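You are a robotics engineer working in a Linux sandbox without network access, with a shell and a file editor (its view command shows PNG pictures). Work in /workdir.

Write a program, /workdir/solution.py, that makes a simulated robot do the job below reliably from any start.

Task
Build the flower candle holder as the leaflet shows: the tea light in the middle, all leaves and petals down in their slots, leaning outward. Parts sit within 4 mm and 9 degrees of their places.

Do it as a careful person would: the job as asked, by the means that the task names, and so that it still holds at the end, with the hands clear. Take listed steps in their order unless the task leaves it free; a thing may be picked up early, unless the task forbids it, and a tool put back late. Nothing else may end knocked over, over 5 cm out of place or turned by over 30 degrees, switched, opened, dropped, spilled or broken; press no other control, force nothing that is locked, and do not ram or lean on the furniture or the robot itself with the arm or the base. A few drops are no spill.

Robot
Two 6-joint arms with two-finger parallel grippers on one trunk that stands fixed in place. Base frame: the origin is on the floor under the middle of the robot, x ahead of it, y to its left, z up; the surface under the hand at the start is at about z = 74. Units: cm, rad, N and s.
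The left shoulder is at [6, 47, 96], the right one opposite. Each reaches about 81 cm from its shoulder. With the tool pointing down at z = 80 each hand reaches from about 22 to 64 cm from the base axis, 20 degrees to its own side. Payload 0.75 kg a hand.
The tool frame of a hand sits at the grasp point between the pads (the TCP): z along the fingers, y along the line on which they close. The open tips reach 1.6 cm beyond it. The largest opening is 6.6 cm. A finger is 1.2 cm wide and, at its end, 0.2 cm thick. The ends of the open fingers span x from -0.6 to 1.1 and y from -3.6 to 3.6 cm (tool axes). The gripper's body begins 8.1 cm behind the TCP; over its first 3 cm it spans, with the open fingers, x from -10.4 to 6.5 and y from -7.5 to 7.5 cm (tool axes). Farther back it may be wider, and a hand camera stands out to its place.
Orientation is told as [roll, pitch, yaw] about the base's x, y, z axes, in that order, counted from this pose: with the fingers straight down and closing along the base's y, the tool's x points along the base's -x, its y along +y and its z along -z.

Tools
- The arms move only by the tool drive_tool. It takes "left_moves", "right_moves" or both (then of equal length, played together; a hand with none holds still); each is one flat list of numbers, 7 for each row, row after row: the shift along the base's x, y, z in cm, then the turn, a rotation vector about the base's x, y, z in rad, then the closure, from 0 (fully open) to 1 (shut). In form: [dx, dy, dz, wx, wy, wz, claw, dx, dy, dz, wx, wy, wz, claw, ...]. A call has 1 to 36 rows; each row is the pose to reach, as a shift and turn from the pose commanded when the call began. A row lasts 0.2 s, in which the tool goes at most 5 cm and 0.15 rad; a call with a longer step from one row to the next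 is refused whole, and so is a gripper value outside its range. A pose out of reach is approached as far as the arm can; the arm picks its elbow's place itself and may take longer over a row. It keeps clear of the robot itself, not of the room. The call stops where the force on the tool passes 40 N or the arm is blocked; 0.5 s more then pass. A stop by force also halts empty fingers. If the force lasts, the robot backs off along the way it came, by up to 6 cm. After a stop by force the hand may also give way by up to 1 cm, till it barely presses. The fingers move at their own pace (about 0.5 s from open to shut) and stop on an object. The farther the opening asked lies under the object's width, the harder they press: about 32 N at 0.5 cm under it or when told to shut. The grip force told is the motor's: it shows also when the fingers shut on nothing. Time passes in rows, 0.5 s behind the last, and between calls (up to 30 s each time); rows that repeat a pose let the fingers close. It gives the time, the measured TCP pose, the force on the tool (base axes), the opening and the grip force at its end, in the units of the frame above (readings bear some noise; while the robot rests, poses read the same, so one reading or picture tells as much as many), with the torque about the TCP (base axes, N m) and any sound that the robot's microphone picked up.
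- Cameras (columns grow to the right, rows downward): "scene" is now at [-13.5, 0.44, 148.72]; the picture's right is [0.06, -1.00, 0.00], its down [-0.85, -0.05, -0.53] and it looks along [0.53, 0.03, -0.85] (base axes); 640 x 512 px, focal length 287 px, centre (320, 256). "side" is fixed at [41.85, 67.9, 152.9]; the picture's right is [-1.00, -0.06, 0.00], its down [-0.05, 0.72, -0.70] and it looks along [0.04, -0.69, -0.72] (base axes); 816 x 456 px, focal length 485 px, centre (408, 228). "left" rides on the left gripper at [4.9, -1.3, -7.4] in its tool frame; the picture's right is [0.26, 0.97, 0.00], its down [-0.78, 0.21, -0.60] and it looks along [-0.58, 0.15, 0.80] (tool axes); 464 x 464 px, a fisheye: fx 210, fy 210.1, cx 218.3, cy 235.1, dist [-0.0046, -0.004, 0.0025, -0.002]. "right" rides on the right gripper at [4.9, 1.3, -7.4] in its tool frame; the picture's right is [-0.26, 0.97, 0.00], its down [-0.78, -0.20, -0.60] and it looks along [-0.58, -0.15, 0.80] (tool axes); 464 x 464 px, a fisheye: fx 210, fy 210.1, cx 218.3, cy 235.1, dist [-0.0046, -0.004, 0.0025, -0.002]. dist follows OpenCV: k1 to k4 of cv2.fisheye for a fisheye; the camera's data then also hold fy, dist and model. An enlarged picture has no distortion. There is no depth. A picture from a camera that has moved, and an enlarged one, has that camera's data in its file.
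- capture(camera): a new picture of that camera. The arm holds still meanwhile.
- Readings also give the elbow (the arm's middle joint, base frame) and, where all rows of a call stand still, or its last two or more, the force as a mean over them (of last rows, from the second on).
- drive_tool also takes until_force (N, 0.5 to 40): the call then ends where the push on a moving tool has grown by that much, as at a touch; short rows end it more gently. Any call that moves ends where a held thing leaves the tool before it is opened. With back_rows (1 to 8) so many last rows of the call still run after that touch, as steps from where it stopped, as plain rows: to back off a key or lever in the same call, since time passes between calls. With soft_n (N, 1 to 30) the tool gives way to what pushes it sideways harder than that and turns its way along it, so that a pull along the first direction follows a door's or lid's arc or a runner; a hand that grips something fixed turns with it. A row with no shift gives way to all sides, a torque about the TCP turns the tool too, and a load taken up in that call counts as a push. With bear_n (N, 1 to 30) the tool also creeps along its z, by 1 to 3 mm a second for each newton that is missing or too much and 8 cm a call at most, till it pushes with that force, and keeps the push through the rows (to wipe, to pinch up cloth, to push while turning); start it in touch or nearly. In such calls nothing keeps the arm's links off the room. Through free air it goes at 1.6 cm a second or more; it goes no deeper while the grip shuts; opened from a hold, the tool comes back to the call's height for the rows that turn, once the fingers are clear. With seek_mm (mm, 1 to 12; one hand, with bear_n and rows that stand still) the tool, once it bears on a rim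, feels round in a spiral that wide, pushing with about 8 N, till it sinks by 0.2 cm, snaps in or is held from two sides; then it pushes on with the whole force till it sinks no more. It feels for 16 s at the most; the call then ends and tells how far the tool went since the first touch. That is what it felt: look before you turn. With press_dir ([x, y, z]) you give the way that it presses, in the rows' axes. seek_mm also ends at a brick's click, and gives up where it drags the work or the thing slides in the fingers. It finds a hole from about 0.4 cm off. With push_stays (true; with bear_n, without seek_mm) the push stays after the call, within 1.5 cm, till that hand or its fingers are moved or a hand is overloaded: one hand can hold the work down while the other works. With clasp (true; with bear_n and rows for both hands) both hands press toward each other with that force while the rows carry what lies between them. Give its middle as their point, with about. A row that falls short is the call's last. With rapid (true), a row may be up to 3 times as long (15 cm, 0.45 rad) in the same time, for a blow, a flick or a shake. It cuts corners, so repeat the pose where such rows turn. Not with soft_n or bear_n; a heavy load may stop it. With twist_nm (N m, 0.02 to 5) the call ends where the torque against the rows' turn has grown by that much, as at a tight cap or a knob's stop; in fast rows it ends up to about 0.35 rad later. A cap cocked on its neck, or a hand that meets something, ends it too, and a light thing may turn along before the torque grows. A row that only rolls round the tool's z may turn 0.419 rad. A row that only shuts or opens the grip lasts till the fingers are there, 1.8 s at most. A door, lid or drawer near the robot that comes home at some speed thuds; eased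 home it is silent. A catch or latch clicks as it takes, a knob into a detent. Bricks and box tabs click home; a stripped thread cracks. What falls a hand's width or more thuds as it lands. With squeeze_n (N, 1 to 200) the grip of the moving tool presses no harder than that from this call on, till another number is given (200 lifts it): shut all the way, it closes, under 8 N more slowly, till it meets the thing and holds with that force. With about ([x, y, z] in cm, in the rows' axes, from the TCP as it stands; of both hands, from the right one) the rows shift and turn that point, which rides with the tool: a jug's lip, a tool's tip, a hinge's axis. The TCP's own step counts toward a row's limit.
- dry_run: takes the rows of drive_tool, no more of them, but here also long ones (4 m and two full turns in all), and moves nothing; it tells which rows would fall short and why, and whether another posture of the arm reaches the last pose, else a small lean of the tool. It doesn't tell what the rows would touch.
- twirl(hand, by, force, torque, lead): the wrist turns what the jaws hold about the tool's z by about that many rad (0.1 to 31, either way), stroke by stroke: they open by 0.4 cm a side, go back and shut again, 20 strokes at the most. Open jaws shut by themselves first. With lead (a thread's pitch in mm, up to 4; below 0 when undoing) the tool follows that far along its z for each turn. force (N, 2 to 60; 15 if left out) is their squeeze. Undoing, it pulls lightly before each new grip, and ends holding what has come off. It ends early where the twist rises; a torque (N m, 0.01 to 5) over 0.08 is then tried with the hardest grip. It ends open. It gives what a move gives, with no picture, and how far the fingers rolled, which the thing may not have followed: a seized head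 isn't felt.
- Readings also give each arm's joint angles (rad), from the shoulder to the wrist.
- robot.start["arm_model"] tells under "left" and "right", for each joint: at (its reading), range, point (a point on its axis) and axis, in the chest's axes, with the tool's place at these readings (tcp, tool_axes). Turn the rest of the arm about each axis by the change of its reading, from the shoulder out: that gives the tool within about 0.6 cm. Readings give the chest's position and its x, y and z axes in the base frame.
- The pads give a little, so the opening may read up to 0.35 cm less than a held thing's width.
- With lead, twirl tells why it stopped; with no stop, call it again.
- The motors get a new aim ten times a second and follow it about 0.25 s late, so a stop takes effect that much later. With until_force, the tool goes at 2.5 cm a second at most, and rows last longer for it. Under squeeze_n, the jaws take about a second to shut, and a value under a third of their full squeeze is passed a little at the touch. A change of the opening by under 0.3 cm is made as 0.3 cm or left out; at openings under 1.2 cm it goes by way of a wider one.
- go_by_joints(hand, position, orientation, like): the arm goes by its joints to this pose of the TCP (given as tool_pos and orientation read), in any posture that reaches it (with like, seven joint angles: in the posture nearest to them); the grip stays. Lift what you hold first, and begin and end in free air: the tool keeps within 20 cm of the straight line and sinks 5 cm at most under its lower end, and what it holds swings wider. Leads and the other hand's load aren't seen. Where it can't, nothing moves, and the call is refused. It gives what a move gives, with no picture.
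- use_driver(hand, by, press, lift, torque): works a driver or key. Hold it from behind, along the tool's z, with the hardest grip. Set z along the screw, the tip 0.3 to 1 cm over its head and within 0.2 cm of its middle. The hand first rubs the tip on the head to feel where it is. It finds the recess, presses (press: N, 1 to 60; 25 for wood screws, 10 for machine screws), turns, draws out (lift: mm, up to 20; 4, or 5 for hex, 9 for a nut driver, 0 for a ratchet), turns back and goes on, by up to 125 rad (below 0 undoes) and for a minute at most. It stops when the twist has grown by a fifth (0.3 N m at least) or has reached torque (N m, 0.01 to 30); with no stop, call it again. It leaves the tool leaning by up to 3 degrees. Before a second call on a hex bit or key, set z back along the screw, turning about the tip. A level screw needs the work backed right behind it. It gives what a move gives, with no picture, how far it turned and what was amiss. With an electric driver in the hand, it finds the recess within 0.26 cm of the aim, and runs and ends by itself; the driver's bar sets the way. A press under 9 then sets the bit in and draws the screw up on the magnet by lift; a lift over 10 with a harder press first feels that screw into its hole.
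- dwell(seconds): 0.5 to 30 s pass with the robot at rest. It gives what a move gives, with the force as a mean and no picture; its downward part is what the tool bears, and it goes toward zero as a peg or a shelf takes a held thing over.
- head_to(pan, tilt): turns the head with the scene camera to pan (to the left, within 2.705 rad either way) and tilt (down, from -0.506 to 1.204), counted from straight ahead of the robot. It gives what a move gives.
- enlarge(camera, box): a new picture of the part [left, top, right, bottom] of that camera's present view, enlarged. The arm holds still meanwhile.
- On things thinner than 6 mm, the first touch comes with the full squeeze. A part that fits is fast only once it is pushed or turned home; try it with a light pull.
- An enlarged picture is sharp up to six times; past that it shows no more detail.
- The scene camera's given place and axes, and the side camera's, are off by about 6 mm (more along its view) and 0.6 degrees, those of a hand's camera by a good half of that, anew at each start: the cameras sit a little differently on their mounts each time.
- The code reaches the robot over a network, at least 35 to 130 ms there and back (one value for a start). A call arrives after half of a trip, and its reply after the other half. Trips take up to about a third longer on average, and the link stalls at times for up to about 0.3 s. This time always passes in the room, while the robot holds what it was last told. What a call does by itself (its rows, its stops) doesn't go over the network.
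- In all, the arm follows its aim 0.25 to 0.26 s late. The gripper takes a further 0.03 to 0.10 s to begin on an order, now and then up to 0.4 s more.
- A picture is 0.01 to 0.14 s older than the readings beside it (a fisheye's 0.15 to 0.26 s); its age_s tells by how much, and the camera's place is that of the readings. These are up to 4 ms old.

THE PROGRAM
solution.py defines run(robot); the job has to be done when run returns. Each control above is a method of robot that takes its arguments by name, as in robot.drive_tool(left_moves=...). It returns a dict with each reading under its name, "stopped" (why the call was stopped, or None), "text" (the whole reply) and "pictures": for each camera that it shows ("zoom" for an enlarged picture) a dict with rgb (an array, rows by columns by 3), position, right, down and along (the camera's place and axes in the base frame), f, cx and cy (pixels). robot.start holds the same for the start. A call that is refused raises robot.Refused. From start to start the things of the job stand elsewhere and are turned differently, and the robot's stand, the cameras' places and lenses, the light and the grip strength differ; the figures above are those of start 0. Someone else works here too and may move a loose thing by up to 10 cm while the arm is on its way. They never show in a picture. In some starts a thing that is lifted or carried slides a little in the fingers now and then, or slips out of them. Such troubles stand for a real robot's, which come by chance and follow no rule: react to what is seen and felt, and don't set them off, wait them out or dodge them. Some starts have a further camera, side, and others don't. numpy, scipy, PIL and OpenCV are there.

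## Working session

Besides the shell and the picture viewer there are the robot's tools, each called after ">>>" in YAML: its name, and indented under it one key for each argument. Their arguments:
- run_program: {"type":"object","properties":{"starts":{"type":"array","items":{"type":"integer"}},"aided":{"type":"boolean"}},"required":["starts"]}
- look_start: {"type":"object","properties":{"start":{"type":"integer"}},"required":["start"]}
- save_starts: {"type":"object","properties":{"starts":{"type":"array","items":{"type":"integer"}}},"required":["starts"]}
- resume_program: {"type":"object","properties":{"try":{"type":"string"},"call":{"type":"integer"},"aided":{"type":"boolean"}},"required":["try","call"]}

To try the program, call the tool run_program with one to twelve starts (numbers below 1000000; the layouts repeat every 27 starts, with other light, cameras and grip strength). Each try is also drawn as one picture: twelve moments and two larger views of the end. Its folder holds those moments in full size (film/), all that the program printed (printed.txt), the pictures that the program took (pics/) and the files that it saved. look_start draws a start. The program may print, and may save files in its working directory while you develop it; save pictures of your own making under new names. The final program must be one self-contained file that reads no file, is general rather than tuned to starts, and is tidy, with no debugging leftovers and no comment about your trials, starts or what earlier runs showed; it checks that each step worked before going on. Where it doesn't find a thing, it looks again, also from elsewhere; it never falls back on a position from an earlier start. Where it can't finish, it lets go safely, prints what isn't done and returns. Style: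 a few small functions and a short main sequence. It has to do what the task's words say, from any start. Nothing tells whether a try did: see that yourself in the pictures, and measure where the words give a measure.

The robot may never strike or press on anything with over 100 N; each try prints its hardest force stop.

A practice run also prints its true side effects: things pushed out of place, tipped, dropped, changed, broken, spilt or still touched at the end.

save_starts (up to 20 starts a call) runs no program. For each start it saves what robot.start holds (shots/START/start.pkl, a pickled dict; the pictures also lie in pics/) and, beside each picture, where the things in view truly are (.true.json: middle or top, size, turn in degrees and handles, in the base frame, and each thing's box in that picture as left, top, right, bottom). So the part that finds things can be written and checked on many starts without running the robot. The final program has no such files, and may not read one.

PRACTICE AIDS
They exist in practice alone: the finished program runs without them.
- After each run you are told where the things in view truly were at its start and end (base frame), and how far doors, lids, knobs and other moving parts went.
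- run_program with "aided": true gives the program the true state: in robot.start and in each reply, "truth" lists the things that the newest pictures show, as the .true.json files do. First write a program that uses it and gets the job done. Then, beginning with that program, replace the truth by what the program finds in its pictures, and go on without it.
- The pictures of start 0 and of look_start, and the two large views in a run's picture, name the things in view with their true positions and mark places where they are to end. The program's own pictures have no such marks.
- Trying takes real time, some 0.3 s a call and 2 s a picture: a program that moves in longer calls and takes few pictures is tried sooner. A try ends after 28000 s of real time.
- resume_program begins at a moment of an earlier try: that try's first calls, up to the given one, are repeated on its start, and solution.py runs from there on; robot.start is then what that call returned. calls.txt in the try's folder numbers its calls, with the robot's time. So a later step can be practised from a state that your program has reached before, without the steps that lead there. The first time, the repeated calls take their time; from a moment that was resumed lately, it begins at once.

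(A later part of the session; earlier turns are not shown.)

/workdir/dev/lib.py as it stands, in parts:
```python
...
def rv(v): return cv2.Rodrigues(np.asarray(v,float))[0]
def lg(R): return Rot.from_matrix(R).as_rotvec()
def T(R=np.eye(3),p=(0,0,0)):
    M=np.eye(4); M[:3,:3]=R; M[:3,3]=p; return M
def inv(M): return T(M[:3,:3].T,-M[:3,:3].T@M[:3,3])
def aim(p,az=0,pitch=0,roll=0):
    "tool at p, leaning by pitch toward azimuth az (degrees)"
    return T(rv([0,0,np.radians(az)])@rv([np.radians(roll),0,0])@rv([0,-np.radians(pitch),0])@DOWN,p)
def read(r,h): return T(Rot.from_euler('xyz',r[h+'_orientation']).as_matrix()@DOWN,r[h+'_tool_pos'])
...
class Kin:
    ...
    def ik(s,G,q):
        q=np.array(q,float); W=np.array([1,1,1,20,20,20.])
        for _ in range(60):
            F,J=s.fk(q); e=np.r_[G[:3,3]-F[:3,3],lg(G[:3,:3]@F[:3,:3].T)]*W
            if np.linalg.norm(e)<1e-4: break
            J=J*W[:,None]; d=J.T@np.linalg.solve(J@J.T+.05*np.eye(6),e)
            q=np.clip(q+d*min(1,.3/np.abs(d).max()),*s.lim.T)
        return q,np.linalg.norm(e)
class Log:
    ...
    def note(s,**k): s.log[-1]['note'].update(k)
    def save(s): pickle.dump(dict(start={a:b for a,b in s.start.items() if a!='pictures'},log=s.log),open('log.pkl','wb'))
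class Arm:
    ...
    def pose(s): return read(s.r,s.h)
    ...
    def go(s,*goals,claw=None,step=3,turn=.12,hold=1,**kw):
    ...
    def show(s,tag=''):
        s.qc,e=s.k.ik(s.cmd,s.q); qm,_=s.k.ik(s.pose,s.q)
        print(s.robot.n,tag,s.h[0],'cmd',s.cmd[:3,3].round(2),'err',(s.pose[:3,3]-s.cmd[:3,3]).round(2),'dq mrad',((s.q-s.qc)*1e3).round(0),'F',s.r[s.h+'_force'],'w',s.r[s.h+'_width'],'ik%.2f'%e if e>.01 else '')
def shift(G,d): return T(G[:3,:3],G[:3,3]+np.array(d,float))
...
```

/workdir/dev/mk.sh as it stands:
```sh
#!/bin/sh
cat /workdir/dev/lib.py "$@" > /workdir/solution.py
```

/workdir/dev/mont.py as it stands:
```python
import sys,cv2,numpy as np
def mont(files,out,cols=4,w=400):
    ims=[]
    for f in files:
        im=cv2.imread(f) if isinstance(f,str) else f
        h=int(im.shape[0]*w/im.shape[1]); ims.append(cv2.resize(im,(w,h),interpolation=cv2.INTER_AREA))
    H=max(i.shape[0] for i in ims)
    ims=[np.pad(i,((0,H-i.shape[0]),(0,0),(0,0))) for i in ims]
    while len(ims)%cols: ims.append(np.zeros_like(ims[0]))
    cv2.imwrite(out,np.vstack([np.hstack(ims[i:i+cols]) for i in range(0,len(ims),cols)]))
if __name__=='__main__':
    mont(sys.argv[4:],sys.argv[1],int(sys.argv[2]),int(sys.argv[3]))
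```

```bash
cd /workdir; cat >> dev/lib.py <<'E'
def campose(p):
    return T(Rot.from_matrix(np.array([p['right'],p['down'],p['along']]).T).as_matrix(),p['position'])
def proj_cam(p,X):
    X=np.asarray(X,float)
    if p.get('model')=='fisheye':
        r=np.hypot(X[...,0],X[...,1])+1e-9; t=np.arctan2(r,X[...,2]); k=p['dist']
        s=t*(1+k[0]*t**2+k[1]*t**4+k[2]*t**6+k[3]*t**8)/r
    else: s=1/X[...,2]
    return np.stack([p['f']*s*X[...,0]+p['cx'],p.get('fy',p['f'])*s*X[...,1]+p['cy']],-1)
def xf(M,X): return np.asarray(X,float)@M[:3,:3].T+M[:3,3]
def proj(p,X): return proj_cam(p,xf(inv(campose(p)),X))
def zoom(R,cam,p,X,rad):
    c=proj(p,X); d=np.linalg.norm(np.array(X)-p['position']); w=rad/d*p['f']
    H,W=p['rgb'].shape[:2]; a=W/H if cam=='side' else 1
    box=[max(0,c[0]-w*a),max(0,c[1]-w),min(W,c[0]+w*a),min(H,c[1]+w)]
    return R.enlarge(camera=cam,box=[int(b) for b in box])['pictures']['zoom']
def settle(A,G,n=2,**kw):
    A.go(G,**kw)
    for _ in range(n):
        e=G[:3,3]-A.pose[:3,3]
        A.go(shift(A.cmd,e))
E
cat > dev/e2.py <<'E'
def run(robot):
    R=Log(robot); L=Arm(R,'left'); Q=Arm(R,'right')
    side=robot.start['pictures']['side']
    tr=R.capture(camera='side')['truth']
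    R.note(tag='truth')
    for A,name,other in((L,'clay leaf',Q),(Q,'clay petal',L)):
        sg=1 if A is L else -1
        other.go(aim([28,-sg*35,102]))
        ts=[t for t in tr if t['name']==name]
        c=np.mean([t['centre'] for t in ts],0)
        az0=ts[0]['yaw']+90
        for t in ts: zoom(R,'side',side,t['centre'],4); R.note(tag=name+' side')
        zoom(R,'side',side,c,10); R.note(tag=name+' side wide')
        t=min(ts,key=lambda t:np.linalg.norm(t['centre']-c)); m=np.array(t['centre'])
        A.go(aim([*c[:2],98],az0))
        for az,pitch,back,h in [(0,0,0,88),(0,25,3,85),(0,45,5,84),(45,25,3,85),(90,25,5,85),(90,50,9,84),(45,0,0,90),(-45,25,3,85),(-90,25,5,85),(-90,40,8,84),(-135,10,3,86)]:
            a=np.radians(az0+az*sg); p=np.r_[m[:2]-back*np.array([np.cos(a),np.sin(a)]),h+1]
            G=aim(p,az0+az*sg,pitch)
            q,e=A.k.ik(G,A.q)
            if e>.1: print('skip',az,pitch); continue
            A.go(G); A.show(f'{az} {pitch}')
            pic=R.capture(camera=A.h)['pictures'][A.h]; R.note(tag=name+' fish')
            R.enlarge(camera=A.h,box=[70,70,370,370]); R.note(tag=name+' wide')
            zoom(R,A.h,pic,m,4.5); R.note(tag=name+' zoom')
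        A.go(shift(A.cmd,[0,0,8]),aim([*c[:2],98],az0))
    L.go(aim([28,35,102]));Q.go(aim([28,-35,102]))
    b=[t for t in tr if t['name']=='flower base'][0]['centre']
    zoom(R,'side',side,b,6); R.note(tag='base side')
    for A,sg in((L,1),(Q,-1)):
        for az,pitch,back,h in[(-45,30,6,86),(-20,35,6,84),(-70,35,8,82)]:
            a=np.radians(az*sg); G=aim(np.r_[b[:2]-back*np.array([np.cos(a),np.sin(a)]),h+1],az*sg,pitch)
            A.go(shift(G,[0,0,4]),G); A.show('base')
            pic=R.capture(camera=A.h)['pictures'][A.h]; R.note(tag='base fish')
            zoom(R,A.h,pic,b,7); R.note(tag='base zoom')
        A.go(shift(A.cmd,[0,0,8]),aim([28,sg*35,102]))
    R.save()
E
dev/mk.sh dev/e2.py
```

```text
(no output)
```

>>> run_program:
  starts: [14]
  aided: true

```text
start 14: the program ran to its end; ended at 89 s after 128 calls; force stops 0; side effects: none; picture: runs/006_start14/film.png
truly, at the start (base frame, cm): flower base middle [54.1, -0.1, 75.2], turned -80.0 degrees; yellow tea light middle [36.5, 6.2, 74.7], turned -53.0 degrees; clay leaf middle [41.7, 37.6, 77.0], turned -118.0 degrees; clay leaf middle [37.9, 30.6, 77.0], turned -118.0 degrees; clay leaf middle [34.1, 23.5, 77.0], turned -118.0 degrees; clay leaf middle [47.7, 29.8, 77.0], turned -118.0 degrees; clay leaf middle [43.9, 22.8, 77.0], turned -118.0 degrees; clay petal middle [36.6, -10.0, 77.8], turned -104.0 degrees; clay petal middle [34.6, -17.8, 77.9], turned -104.0 degrees; clay petal middle [32.6, -25.6, 77.8], turned -104.0 degrees; clay petal middle [44.3, -16.1, 77.8], turned -104.0 degrees; clay petal middle [42.4, -23.9, 77.8], turned -104.0 degrees; petal stand middle [36.9, -18.4, 74.9], turned -104.0 degrees; leaf stand middle [39.9,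 29.5, 74.9], turned -118.0 degrees
truly, at the end (base frame, cm): flower base middle [54.1, -0.1, 75.2], turned -80.0 degrees; yellow tea light middle [36.5, 6.2, 74.7], turned -53.0 degrees; clay leaf middle [41.7, 37.6, 77.0], turned -118.0 degrees; clay leaf middle [37.9, 30.6, 77.0], turned -118.0 degrees; clay leaf middle [34.1, 23.5, 77.0], turned -118.0 degrees; clay leaf middle [47.7, 29.8, 77.0], turned -118.0 degrees; clay leaf middle [43.9, 22.8, 77.0], turned -118.0 degrees; clay petal middle [36.6, -10.0, 77.8], turned -104.0 degrees; clay petal middle [34.6, -17.8, 77.9], turned -104.0 degrees; clay petal middle [32.6, -25.6, 77.8], turned -104.0 degrees; clay petal middle [44.3, -16.1, 77.8], turned -104.0 degrees; clay petal middle [42.4, -23.9, 77.8], turned -104.0 degrees; leaf stand middle [39.9, 29.5, 74.9], turned -118.0 degrees; petal stand middle [36.9, -18.4, 74.9], turned -104.0 degrees
3.  326. -234. -639. 1147.] F [0.4, -3.3, -3.0] w 6.6 
42 -90 25 l cmd [40.25 35.01 86.  ] err [-3.14 -0.96 -0.11] dq mrad [ -48. -218.  424.  506. -397.  234.] F [-6.1, 0.0, 1.0] w 6.6 
46 -90 40 l cmd [41.66 37.66 85.  ] err [-3.11 -1.08 -0.08] dq mrad [ -79. -192.  431.  435. -320.  298.] F [-4.3, -1.7, 1.6] w 6.6 
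50 -135 10 l cmd [40.77 31.48 87.  ] err [-3.59 -0.78 -1.31] dq mrad [-139. -111.  307.  481. -237.  269.] F [0.4, 0.5, -3.4] w 6.6 
64 0 0 r cmd [ 34.6 -17.8  89. ] err [ 0.   -0.14  0.75] dq mrad [ -4. -21.   1.   1.   8.  -2.] F [0.8, 0.7, 2.2] w 6.6 
68 0 25 r cmd [ 31.69 -17.07  86.  ] err [-0.09 -0.3  -0.04] dq mrad [  2.   3.  -5.   3.  22. -11.] F [2.3, 4.7, 0.0] w 6.6 
72 0 45 r cmd [ 29.75 -16.59  85.  ] err [0.01 0.12 0.91] dq mrad [ -1. -26.  -2.  13.   7. -26.] F [0.5, 0.2, 2.1] w 6.6 
76 45 25 r cmd [ 33.05 -15.23  86.  ] err [-0.25 -0.19  0.5 ] dq mrad [  8. -17.  14. -11.   7.  -2.] F [-2.5, -4.2, 0.7] w 6.6 
80 90 25 r cmd [ 35.81 -12.95  86.  ] err [-0.29 -0.15  0.48] dq mrad [ 5. -7. -0. -9. 21. -4.] F [-4.8, -6.8, 0.3] w 6.6 
skip 90 50
84 45 0 r cmd [ 34.6 -17.8  91. ] err [-0.22 -0.12 -0.6 ] dq mrad [  9.  24. -13. -17.  30.  16.] F [4.4, 5.0, -0.5] w 6.6 
88 -45 25 r cmd [ 32.03 -19.35  86.  ] err [-0.39 -0.23 -0.36] dq mrad [  2.   5.  -4.  31.  22. -29.] F [2.5, 4.7, -3.2] w 6.6 
92 -90 25 r cmd [ 33.39 -22.65  86.  ] err [-0.42 -0.13  0.56] dq mrad [ -3. -22.   2. -12.  30.  15.] F [-2.3, -0.8, 0.1] w 6.6 
96 -90 40 r cmd [ 32.66 -25.56  85.  ] err [-0.11 -0.01  0.48] dq mrad [ -3. -15.  -7. -52.  15.  54.] F [2.6, 1.9, 0.1] w 6.6 
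100 -135 10 r cmd [ 36.15 -20.37  87.  ] err [-0.21 -0.33  0.53] dq mrad [ -8. -11.  -1.   6.  27.   1.] F [-3.6, -3.8, 0.3] w 6.6 
109 base l cmd [49.86  4.14 87.  ] err [-2.82 -1.01  0.03] dq mrad [ 212.   33.   -2. -728.  177. 1434.] F [1.3, -2.2, 2.1] w 6.6 
112 base l cmd [48.46  1.95 85.  ] err [-2.76 -0.74 -0.18] dq mrad [ 163.  211. -348. -261.  556.  912.] F [0.4, 0.0, 0.9] w 6.6 
115 base l cmd [51.36  7.42 83.  ] err [-2.78 -1.1   0.06] dq mrad [  208.  -104.   266. -1390.  -396.  2169.] F [0.2, -1.2, 2.2] w 6.6 
119 base r cmd [49.86 -4.34 87.  ] err [ 0.04 -0.31  0.56] dq mrad [ -8. -14.   6.  20.   8. -23.] F [1.2, 0.5, 2.3] w 6.6 
122 base r cmd [48.46 -2.15 85.  ] err [-0.13 -0.28  0.57] dq mrad [ -3. -21.  16.   9.   3. -11.] F [0.6, 0.9, 2.8] w 6.6 
125 base r cmd [51.36 -7.62 83.  ] err [-0.37 -0.05  0.55] dq mrad [ -0. -15.   8.   4.  19.  -3.] F [1.4, 0.7, 2.0] w 6.6
```

```bash
cd /workdir; D=$(ls -d runs/* | tail -1); python3 - <<E
import pickle,sys
sys.path.insert(0,'dev')
from mont import mont
L=pickle.load(open('$D/log.pkl','rb'))['log']
import glob
print(len(glob.glob('$D/pics/*.png')), sorted(glob.glob('$D/pics/*.png'))[4:12])
print([(l['n'],l['note']['tag']) for l in L if 'tag' in l['note']][:12])
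E
```

```text
93 ['runs/006_start14/pics/001_side.png', 'runs/006_start14/pics/003_zoom.png', 'runs/006_start14/pics/004_zoom.png', 'runs/006_start14/pics/005_zoom.png', 'runs/006_start14/pics/006_zoom.png', 'runs/006_start14/pics/007_zoom.png', 'runs/006_start14/pics/008_zoom.png', 'runs/006_start14/pics/012_left.png']
[(1, 'truth'), (3, 'clay leaf side'), (4, 'clay leaf side'), (5, 'clay leaf side'), (6, 'clay leaf side'), (7, 'clay leaf side'), (8, 'clay leaf side wide'), (11, 'clay leaf fish'), (12, 'clay leaf wide'), (13, 'clay leaf zoom'), (15, 'clay leaf fish'), (16, 'clay leaf wide')]
```

```bash
cd /workdir; D=runs/006_start14; head -12 $D/printed.txt; python3 - <<E
import pickle,sys
sys.path.insert(0,'dev')
from lib import *
L=pickle.load(open('$D/log.pkl','rb'))['log']
std=set(L[1]['reply'])
for l in L:
    if l['call']=='drive_tool':
        h=l['note']['h']; P=read(l['reply'],h); C=l['note']['cmd']
        ex={k:v for k,v in l['reply'].items() if k not in std and 'allow' not in k}
        if l['n']<45: print(l['n'],h,(P[:3,3]-C[:3,3]).round(1),lg(P[:3,:3]@C[:3,:3].T).round(2),l['reply'][h+'_joint angles'],ex, [x for x in l['reply']['text'].split('\n') if x.split(':')[0] not in l['reply']])
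E
```

```text
10 0 0 l cmd [37.9 30.6 89. ] err [ 0.05 -0.09  0.51] dq mrad [ -2.  -7. -10.   5.  16.  -1.] F [1.8, -0.9, 2.2] w 6.6 
14 0 25 l cmd [35.25 32.01 86.  ] err [-0.23  0.19 -0.33] dq mrad [-4.  8. -6.  8. 25. -7.] F [5.5, -3.0, -1.6] w 6.6 
18 0 45 l cmd [33.49 32.95 85.  ] err [ 0.57 -0.4   0.29] dq mrad [  10.  -28. -152.  409.  385. -404.] F [4.9, -2.8, -1.6] w 6.6 
22 45 25 l cmd [35.03 29.72 86.  ] err [-1.    2.79 -0.71] dq mrad [ -287.  -156.   311.  1034.  -615. -1947.] F [3.5, -2.7, -1.7] w 6.6 
26 90 25 l cmd [35.55 26.19 86.  ] err [-1.51  6.33 -0.72] dq mrad [ -367.  -396.   676.   865. -1064. -2579.] F [3.8, -1.8, -0.7] w 6.6 
30 90 50 l cmd [33.67 22.65 85.  ] err [0.47 9.83 0.33] dq mrad [ -603.  -653.   865. -2028.  1464.   249.] F [3.4, -1.4, -0.6] w 6.6 
34 45 0 l cmd [37.9 30.6 91. ] err [-3.88  1.85 -5.68] dq mrad [   -3.  -210.   676.   388. -1051. -1171.] F [1.0, -2.3, -2.7] w 6.6 
38 -45 25 l cmd [37.02 33.47 86.  ] err [-3.01 -0.99 -0.69] dq mrad [ 282. -163.  326. -234. -639. 1147.] F [0.4, -3.3, -3.0] w 6.6 
42 -90 25 l cmd [40.25 35.01 86.  ] err [-3.14 -0.96 -0.11] dq mrad [ -48. -218.  424.  506. -397.  234.] F [-6.1, 0.0, 1.0] w 6.6 
46 -90 40 l cmd [41.66 37.66 85.  ] err [-3.11 -1.08 -0.08] dq mrad [ -79. -192.  431.  435. -320.  298.] F [-4.3, -1.7, 1.6] w 6.6 
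50 -135 10 l cmd [40.77 31.48 87.  ] err [-3.59 -0.78 -1.31] dq mrad [-139. -111.  307.  481. -237.  269.] F [0.4, 0.5, -3.4] w 6.6 
64 0 0 r cmd [ 34.6 -17.8  89. ] err [ 0.   -0.14  0.75] dq mrad [ -4. -21.   1.   1.   8.  -2.] F [0.8, 0.7, 2.2] w 6.6 
2 right [0.1 0.1 0.3] [-0.01  0.02  0.  ] [0.499, -0.332, 0.0, 2.035, 0.003, 1.454, 0.496] {} []
9 left [-0.  -0.   0.5] [-0.01  0.    0.  ] [0.475, 0.143, 0.0, 1.644, 0.007, 1.354, -0.012] {} []
10 left [ 0.1 -0.1  0.5] [-0.  0.  0.] [0.473, 0.143, 0.0, 1.965, 0.005, 1.033, -0.016] {} []
14 left [-0.2  0.2 -0.3] [0.01 0.03 0.  ] [0.464, -0.049, 0.0, 2.454, 0.037, 0.328, -0.054] {} []
18 left [ 0.6 -0.4  0.3] [ 0.09  0.18 -0.  ] [0.468, -0.091, 0.0, 2.616, 0.347, 0.037, -0.367] {'left hand out of reach, approached as far as the arm can': "row 2 (row 2: the arm can't take that pose from this posture; short by 0.4 cm and 0.052 rad)"} []
22 left [-1.   2.8 -0.7] [-0.02 -0.15 -0.78] [0.468, -0.093, 0.0, 2.616, 0.386, 0.037, -0.398] {'left hand out of reach, approached as far as the arm can': "row 1 (row 1: the arm can't take that pose from this posture; short by 0.5 cm and 0.105 rad)"} []
26 left [-1.5  6.3 -0.7] [ 0.04 -0.16 -1.56] [0.468, -0.091, 0.0, 2.616, 0.403, 0.035, -0.408] {'left hand out of reach, approached as far as the arm can': "row 1 (row 1: the arm can't take that pose from this posture; short by 0.5 cm and 0.105 rad)"} []
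30 left [0.5 9.8 0.3] [-0.1   0.29 -1.55] [0.471, -0.091, 0.0, 2.62, 0.415, 0.019, -0.417] {'left hand out of reach, approached as far as the arm can': "row 1 (row 1: the arm can't take that pose from this posture; short by 1.0 cm and 0.105 rad)"} []
34 left [-3.9  1.9 -5.7] [-0.06 -0.6  -0.76] [0.471, -0.093, 0.0, 2.62, 0.389, 0.03, -0.401] {'left hand out of reach, approached as far as the arm can': "row 1 (row 1: the arm can't take that pose from this posture; short by 1.0 cm and 0.105 rad)"} []
38 left [-3.  -1.  -0.7] [-0.12 -0.1   0.78] [0.471, -0.093, 0.0, 2.62, 0.412, 0.03, -0.431] {'left hand out of reach, approached as far as the arm can': "row 1 (row 1: the arm can't take that pose from this posture; short by 0.4 cm and 0.105 rad)"} []
42 left [-3.1 -1.  -0.1] [-0.18  0.03  0.78] [0.07, 0.096, 0.0, 2.349, 0.96, 0.716, -1.955] {} []
```

```bash
cd /workdir; D=runs/006_start14/pics; python3 dev/mont.py /tmp/m.png 4 400 $D/013_zoom.png $D/017_zoom.png $D/045_zoom.png $D/053_zoom.png $D/067_zoom.png $D/071_zoom.png $D/083_zoom.png $D/099_zoom.png $D/066_zoom.png $D/069_right.png $D/121_zoom.png $D/120_right.png
```

```text
[ WARN:0@0.026] global loadsave.cpp:275 findDecoder imread_('runs/006_start14/pics/045_zoom.png'): can't open/read file: check file path/integrity
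Traceback (most recent call last):
  File "/workdir/dev/mont.py", line 12, in <module>
    mont(sys.argv[4:],sys.argv[1],int(sys.argv[2]),int(sys.argv[3]))
    ~~~~^^^^^^^^^^^^^^^^^^^^^^^^^^^^^^^^^^^^^^^^^^^^^^^^^^^^^^^^^^^^
  File "/workdir/dev/mont.py", line 6, in mont
    h=int(im.shape[0]*w/im.shape[1]); ims.append(cv2.resize(im,(w,h),interpolation=cv2.INTER_AREA))
          ^^^^^^^^
AttributeError: 'NoneType' object has no attribute 'shape'
```

View /tmp/m.png

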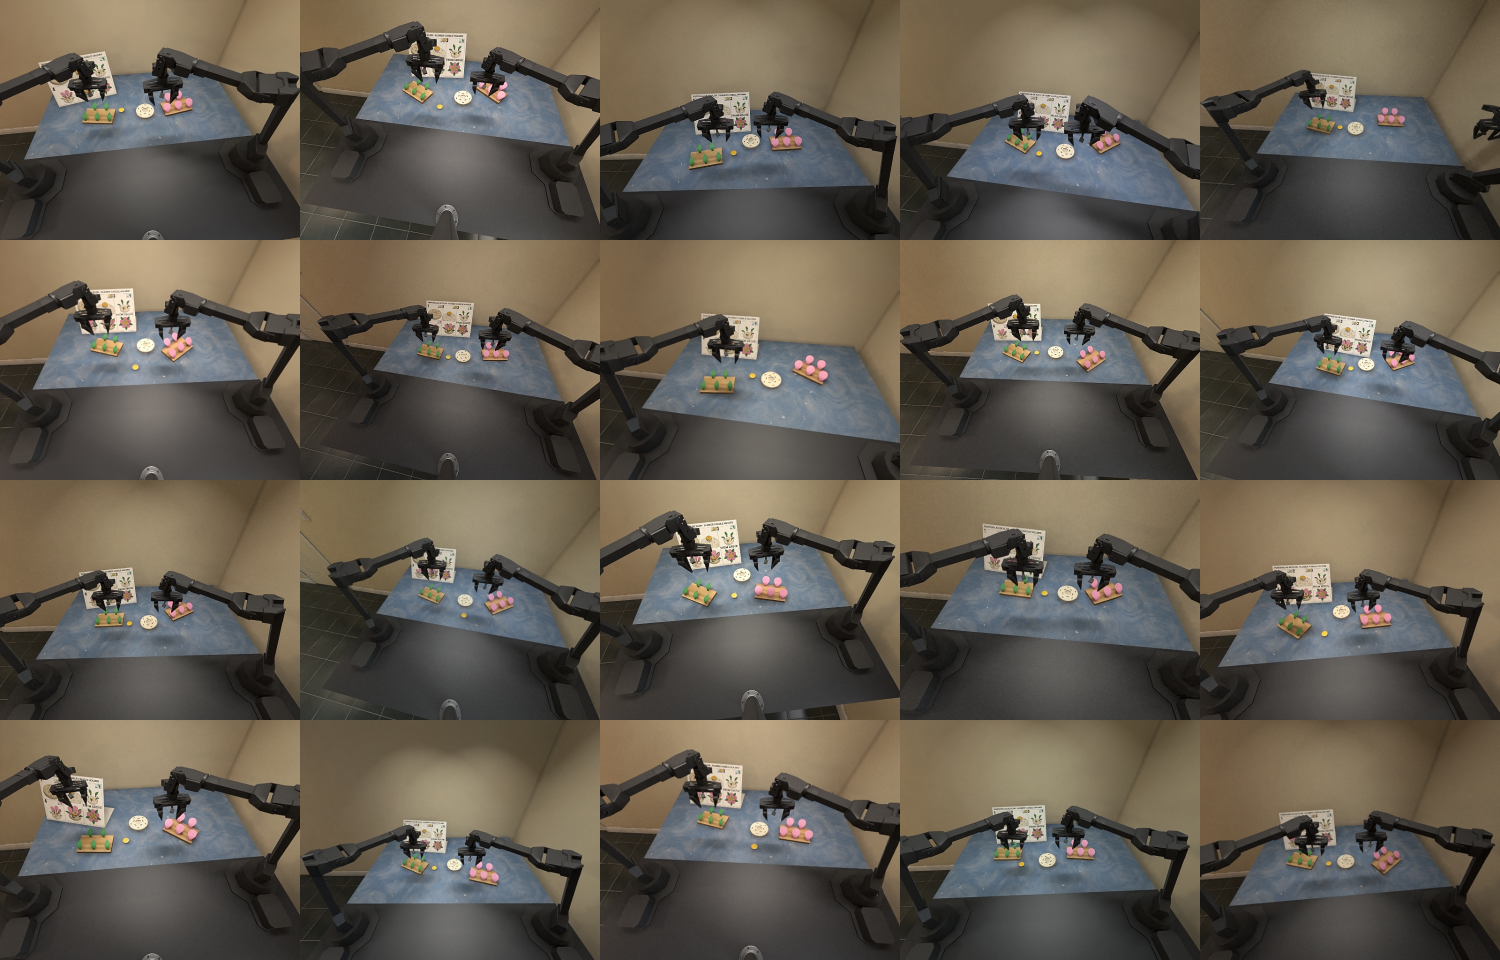

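```bash
cd /workdir; rm /tmp/m.png; D=runs/006_start14; ls $D/pics | grep png | tr '\n' ' '; head -14 $D/calls.txt
```

```text
000_left.png 000_right.png 000_scene.png 000_side.png 001_side.png 003_zoom.png 004_zoom.png 005_zoom.png 006_zoom.png 007_zoom.png 008_zoom.png 012_left.png 013_zoom.png 014_zoom.png 016_left.png 017_zoom.png 018_zoom.png 020_left.png 021_zoom.png 022_zoom.png 025_left.png 026_zoom.png 027_zoom.png 029_left.png 030_zoom.png 031_zoom.png 033_left.png 034_zoom.png 035_zoom.png 037_left.png 038_zoom.png 039_zoom.png 041_left.png 042_zoom.png 043_zoom.png 046_left.png 047_zoom.png 048_zoom.png 050_left.png 051_zoom.png 052_zoom.png 054_left.png 055_zoom.png 056_zoom.png 061_zoom.png 062_zoom.png 063_zoom.png 064_zoom.png 065_zoom.png 066_zoom.png 070_right.png 071_zoom.png 072_zoom.png 074_right.png 075_zoom.png 076_zoom.png 078_right.png 079_zoom.png 080_zoom.png 083_right.png 084_zoom.png 085_zoom.png 087_right.png 088_zoom.png 089_zoom.png 091_right.png 092_zoom.png 093_zoom.png 096_right.png 097_zoom.png 098_zoom.png 101_right.png 102_zoom.png 103_zoom.png 105_right.png 106_zoom.png 107_zoom.png 109_right.png 110_zoom.png 111_zoom.png 117_zoom.png 120_left.png 121_zoom.png 123_left.png 124_zoom.png 126_left.png 127_zoom.png 132_right.png 133_zoom.png 135_right.png 136_zoom.png 138_right.png 139_zoom.png 1 0.1 s capture
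2 2.6 s drive_tool
3 2.7 s enlarge
4 2.8 s enlarge
5 2.8 s enlarge
6 2.9 s enlarge
7 2.9 s enlarge
8 3.0 s enlarge
9 5.1 s drive_tool
10 6.6 s drive_tool
11 6.7 s capture
12 6.8 s enlarge
13 6.8 s enlarge
14 8.4 s drive_tool
```

```bash
cd /workdir; cat > dev/load.py <<'E'
import pickle,glob,cv2,os,sys
sys.path.insert(0,'/workdir/dev')
from lib import *
from mont import mont
def last(): return sorted(glob.glob('/workdir/runs/*'))[-1]
def load(D):
    if not os.path.isdir(str(D)): D=glob.glob(f'/workdir/runs/{int(D):03d}_*')[0]
    d=pickle.load(open(D+'/log.pkl','rb')); fs=[f for f in sorted(glob.glob(D+'/pics/*.png'),key=lambda f:int(os.path.basename(f).split('_')[0])) if not os.path.basename(f).startswith('000_')]
    pics=[]
    for l in d['log']:
        for c,p in l['pics'].items():
            f=fs.pop(0); assert c in f; p['file']=f; p['rgb']=cv2.imread(f)[...,::-1].copy(); p['n']=l['n']; p['tag']=l['note'].get('tag',''); p['log']=l; pics.append(p)
    return d,pics
def M(pics,cols=4,w=400,out='/tmp/m.png'):
    ims=[]
    for p in pics:
        im=np.ascontiguousarray((p['rgb'] if isinstance(p,dict) else p)[...,::-1]).copy()
        if isinstance(p,dict): cv2.putText(im,f"{p.get('n','')} {p.get('tag','')}",(4,18),0,.6,(0,255,255),1)
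        ims.append(im)
    mont(ims,out,cols,w)
E
cd dev; python3 -c "
from load import *
d,P=load(6); B={p['n']:p for p in P}
M([B[n] for n in (13,17,45,53,67,71,83,99,66,69,121,120)])"
```

```text
(no output)
```

View /tmp/m.png

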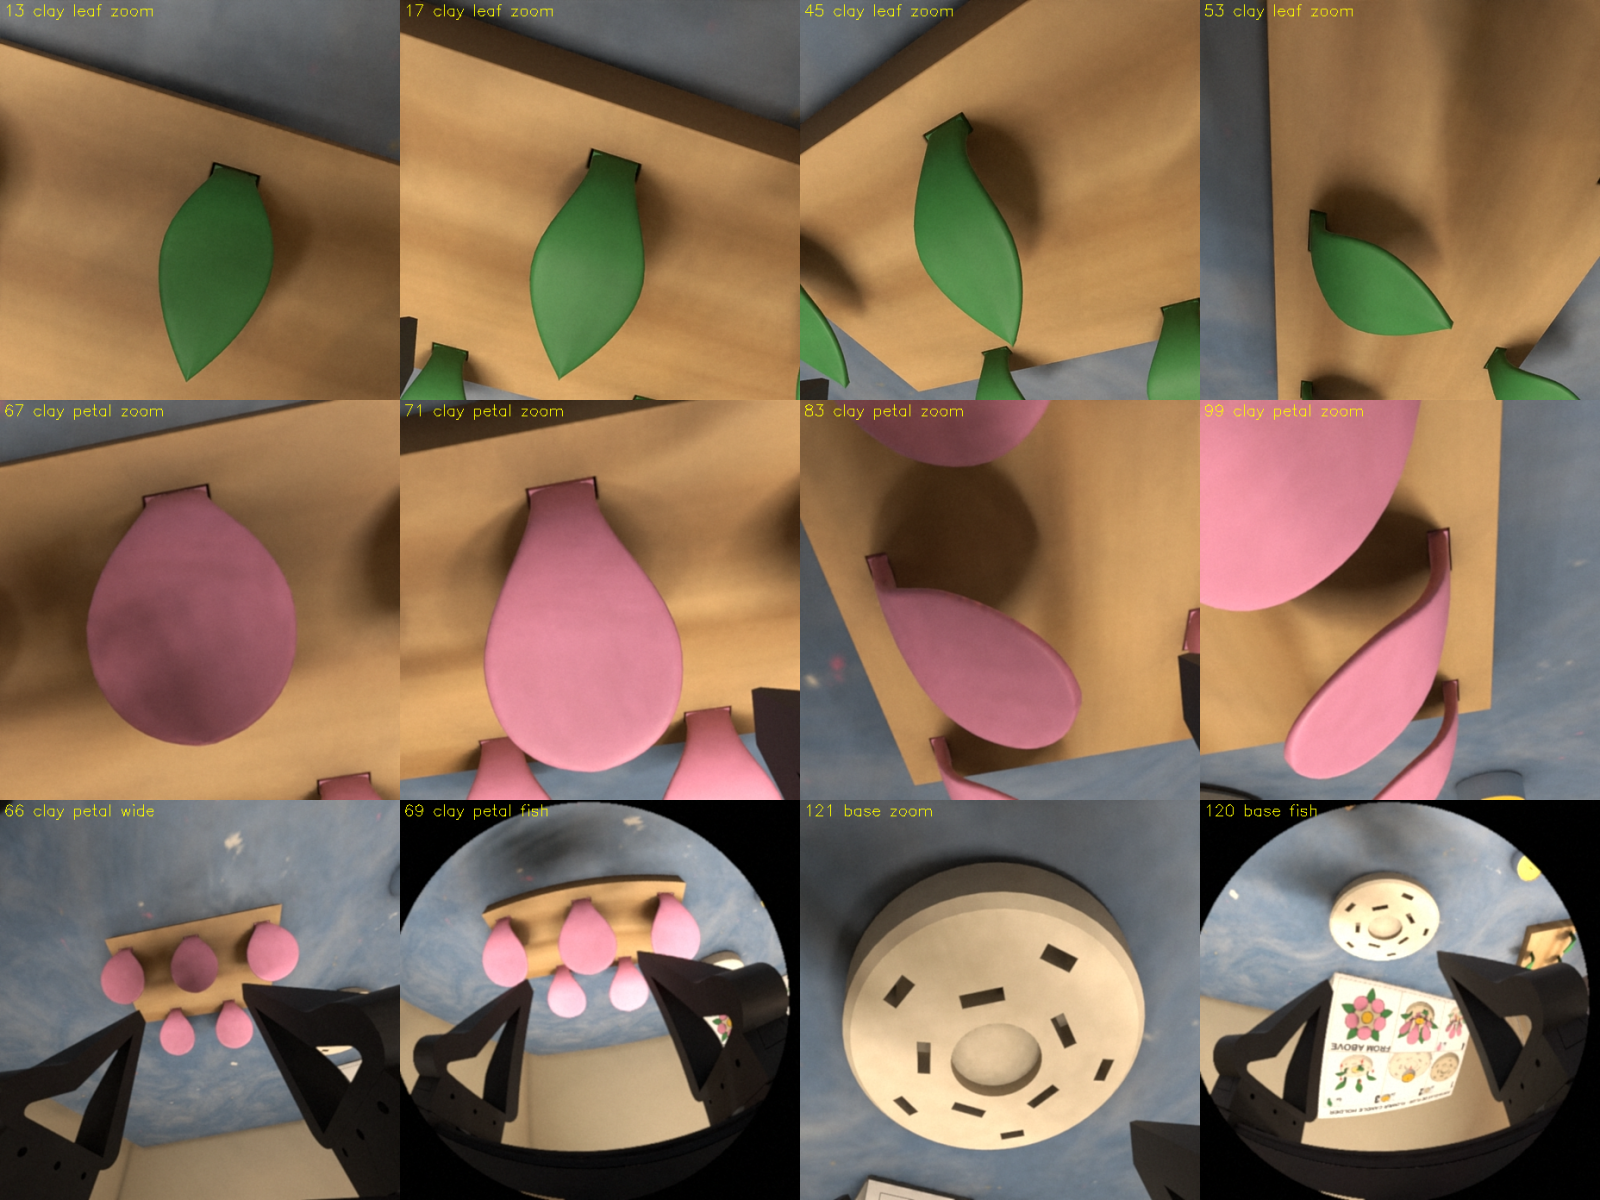

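```bash
cd /workdir/dev; cat > fitbase.py <<'E'
from load import *
from scipy.optimize import least_squares
from scipy.ndimage import map_coordinates
d,P=load(6)
views=[p for p in P if p['tag'] in('base zoom','base side')]
def unproj(p,uv):
    return np.c_[(uv[:,0]-p['cx'])/p['f'],(uv[:,1]-p['cy'])/p['f'],np.ones(len(uv))]
def model(g):
    ri,li,wi,ro,lo,wo,rh,rt,ph=g; X=[];N=[];K=[]
    for k in range(10):
        a=k*np.pi/5+(ph if k%2 else 0); r,l,w=(ro,lo,wo) if k%2 else (ri,li,wi); R=rv([0,0,a])
        for s in(-1,1):
            for t in np.linspace(-.35,.35,7): X.append(R@[r+s*w/2,t*l,0]);N.append(R@[s,0,0]);K.append(0)
            for t in np.linspace(-.2,.2,3): X.append(R@[r+t*w,s*l/2,0]);N.append(R@[0,s,0]);K.append(0)
    for a in np.arange(60)*np.pi/30:
        n=np.array([np.cos(a),np.sin(a),0])
        X.append(rh*n);N.append(n);K.append(1)
        X.append(rt*n);N.append(-n);K.append(2)
    return np.array(X),np.array(N),np.array(K)
g=np.array([3.1,1.6,.55,4.9,1.3,.55,2,6.0,0])
poses=[]
for p in views:
    gray=cv2.GaussianBlur(p['rgb'].mean(2).astype(np.float32),(0,0),.7); p['gray']=gray
    im=p['rgb'].astype(int); cream=((im[...,0]>150)&(im[...,0]>im[...,2]+10)).astype(np.uint8)
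    cs,h=cv2.findContours(cream,cv2.RETR_CCOMP,cv2.CHAIN_APPROX_NONE)
    B=np.array([c.mean(0)[0] for c,hh in zip(cs,h[0]) if hh[3]>=0 and 40<cv2.contourArea(c)<2500])
    C=campose(p); D=unproj(p,B)@C[:3,:3].T; W=(C[:3,3]+D*((76.4-C[2,3])/D[:,2])[:,None])[:,:2]
    best=None
    pat=lambda a:np.array([[(4.9 if k%2 else 3.1)*f(a+k*np.pi/5) for f in(np.cos,np.sin)] for k in range(10)])
    for a in np.radians(np.arange(0,72,3)):
        for w in W:
            for m in pat(a):
                dd=np.linalg.norm((pat(a)+w-m)[:,None]-W[None],axis=2); sc=np.minimum(dd.min(1),1).sum()
                if best is None or sc<best[0]: best=(sc,a,w-m,dd)
    sc,a,c,dd=best; ok=dd.min(1)<1
    G=inv(C)@T(rv([0,0,a]),[*c,76.4])
    X=np.c_[pat(0),np.zeros(10)][ok]; U=B[dd.argmin(1)][ok]
    r=least_squares(lambda x:(proj_cam(p,xf(G@T(rv(x[:3]),x[3:]),X))-U).ravel(),np.zeros(6))
    poses.append(G@T(rv(r.x[:3]),r.x[3:])); print(p['n'],ok.sum(),np.degrees(a),np.abs(r.fun).max())
for it,rad in enumerate([10,6,4,3,3]):
    X,N,K=model(g); obs=[]
    for p,G in zip(views,poses):
        u=proj_cam(p,xf(G,X)); t=proj_cam(p,xf(G,X+.01*np.cross([0,0,1],N)))-u; n=np.c_[t[:,1],-t[:,0]]; n/=np.linalg.norm(n,axis=1)[:,None]
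        n*=np.sign(((proj_cam(p,xf(G,X+.01*N))-u)*n).sum(1))[:,None]
        s=np.arange(-rad,rad+.01,.25); Q=u[:,None]+s[None,:,None]*n[:,None]
        v=map_coordinates(p['gray'],[Q[...,1],Q[...,0]],order=3,mode='nearest'); gr=np.gradient(v,axis=1)*4
        j=gr.argmax(1); ok=(gr.max(1)>np.where(K==0,8,2.5))&(j>0)&(j<len(s)-1)
        obs.append((u+s[j][:,None]*n,n,ok))
    def res(x):
        X,_,_=model(x[:9]); out=[]
        for i,(p,G,(e,n,ok)) in enumerate(zip(views,poses,obs)):
            y=x[9+6*i:15+6*i]; out.append((((proj_cam(p,xf(G@T(rv(y[:3]),y[3:]),X))-e)*n).sum(1))[ok])
        return np.r_[np.concatenate(out),(x[3]-4.9)*1e3]
    r=least_squares(res,np.r_[g,np.zeros(6*len(views))],loss='soft_l1',f_scale=.3)
    g=r.x[:9]; poses=[G@T(rv(y[:3]),y[3:]) for G,y in zip(poses,r.x[9:].reshape(-1,6))]
    print(g,np.median(np.abs(r.fun)))
out=[]
for p,G in zip(views,poses):
    W=campose(p)@G; print(p['n'],'base as seen',W[:3,3],'tilt',np.degrees(W[:2,2]),'az',np.degrees(np.arctan2(W[1,0],W[0,0])), 'cam in base',inv(G)[:3,3])
    im=cv2.resize(p['rgb'],None,fx=2,fy=2,interpolation=cv2.INTER_CUBIC); a=np.linspace(0,6.28,60)
    X=np.r_[model(g)[0],*[np.c_[r*np.cos(a),np.sin(a)*r,a*0+z] for r,z in[(6.3,-.3),(6.3,-2.4),(g[6],-.8)]]]
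    for u in proj_cam(p,xf(G,X)): cv2.circle(im,tuple(int(x) for x in np.round(u*2+.5)),1,(255,0,0),-1)
    out.append(im)
M(out[4:6],2,700)
E
python3 fitbase.py
```

```text
108 10 9.0 0.1940371939743386
111 10 9.0 0.6024792533323478
114 9 9.0 0.37247114929948566
117 10 9.0 0.4413389397865899
121 10 3.0000000000000004 0.579703659339657
124 10 3.0000000000000004 0.5373463596338297
127 10 3.0000000000000004 0.6712415854718188
[3.1   1.635 0.535 4.9   1.236 0.537 1.968 6.011 0.   ] 0.14302290231637318
[3.1   1.635 0.535 4.9   1.235 0.536 1.968 6.006 0.   ] 0.17766249379585525
[ 3.1    1.635  0.535  4.9    1.236  0.537  1.968  6.004 -0.   ] 0.18159294522420455
[ 3.1    1.636  0.534  4.9    1.235  0.536  1.969  6.003 -0.   ] 0.16837402773626292
[ 3.1    1.636  0.535  4.9    1.235  0.537  1.968  6.003 -0.   ] 0.07693939056961448
108 base as seen [53.613 -0.333 76.322] tilt [0.091 0.069] az 9.927039105729447 cam in base [27.759 51.499 82.994]
111 base as seen [55.415 -1.219 76.727] tilt [-2.446  0.862] az 9.656513318765617 cam in base [-15.04    5.582  13.805]
114 base as seen [55.442 -0.65  76.966] tilt [-3.263  0.825] az 9.68626653151916 cam in base [-16.323   0.095  11.043]
117 base as seen [54.502 -1.808 76.551] tilt [-1.056  0.846] az 8.990272752668583 cam in base [-11.671  12.54    9.256]
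121 base as seen [54.423 -0.331 76.124] tilt [ 2.147 -2.236] az 5.447797662144054 cam in base [-12.338  -7.348  15.356]
124 base as seen [54.308 -0.62  75.973] tilt [ 1.772 -2.866] az 5.535400372314303 cam in base [-14.778  -1.42   12.65 ]
127 base as seen [54.923 -0.317 76.362] tilt [ 2.613 -1.659] az 5.432238580170866 cam in base [ -9.671 -13.548  10.579]
```

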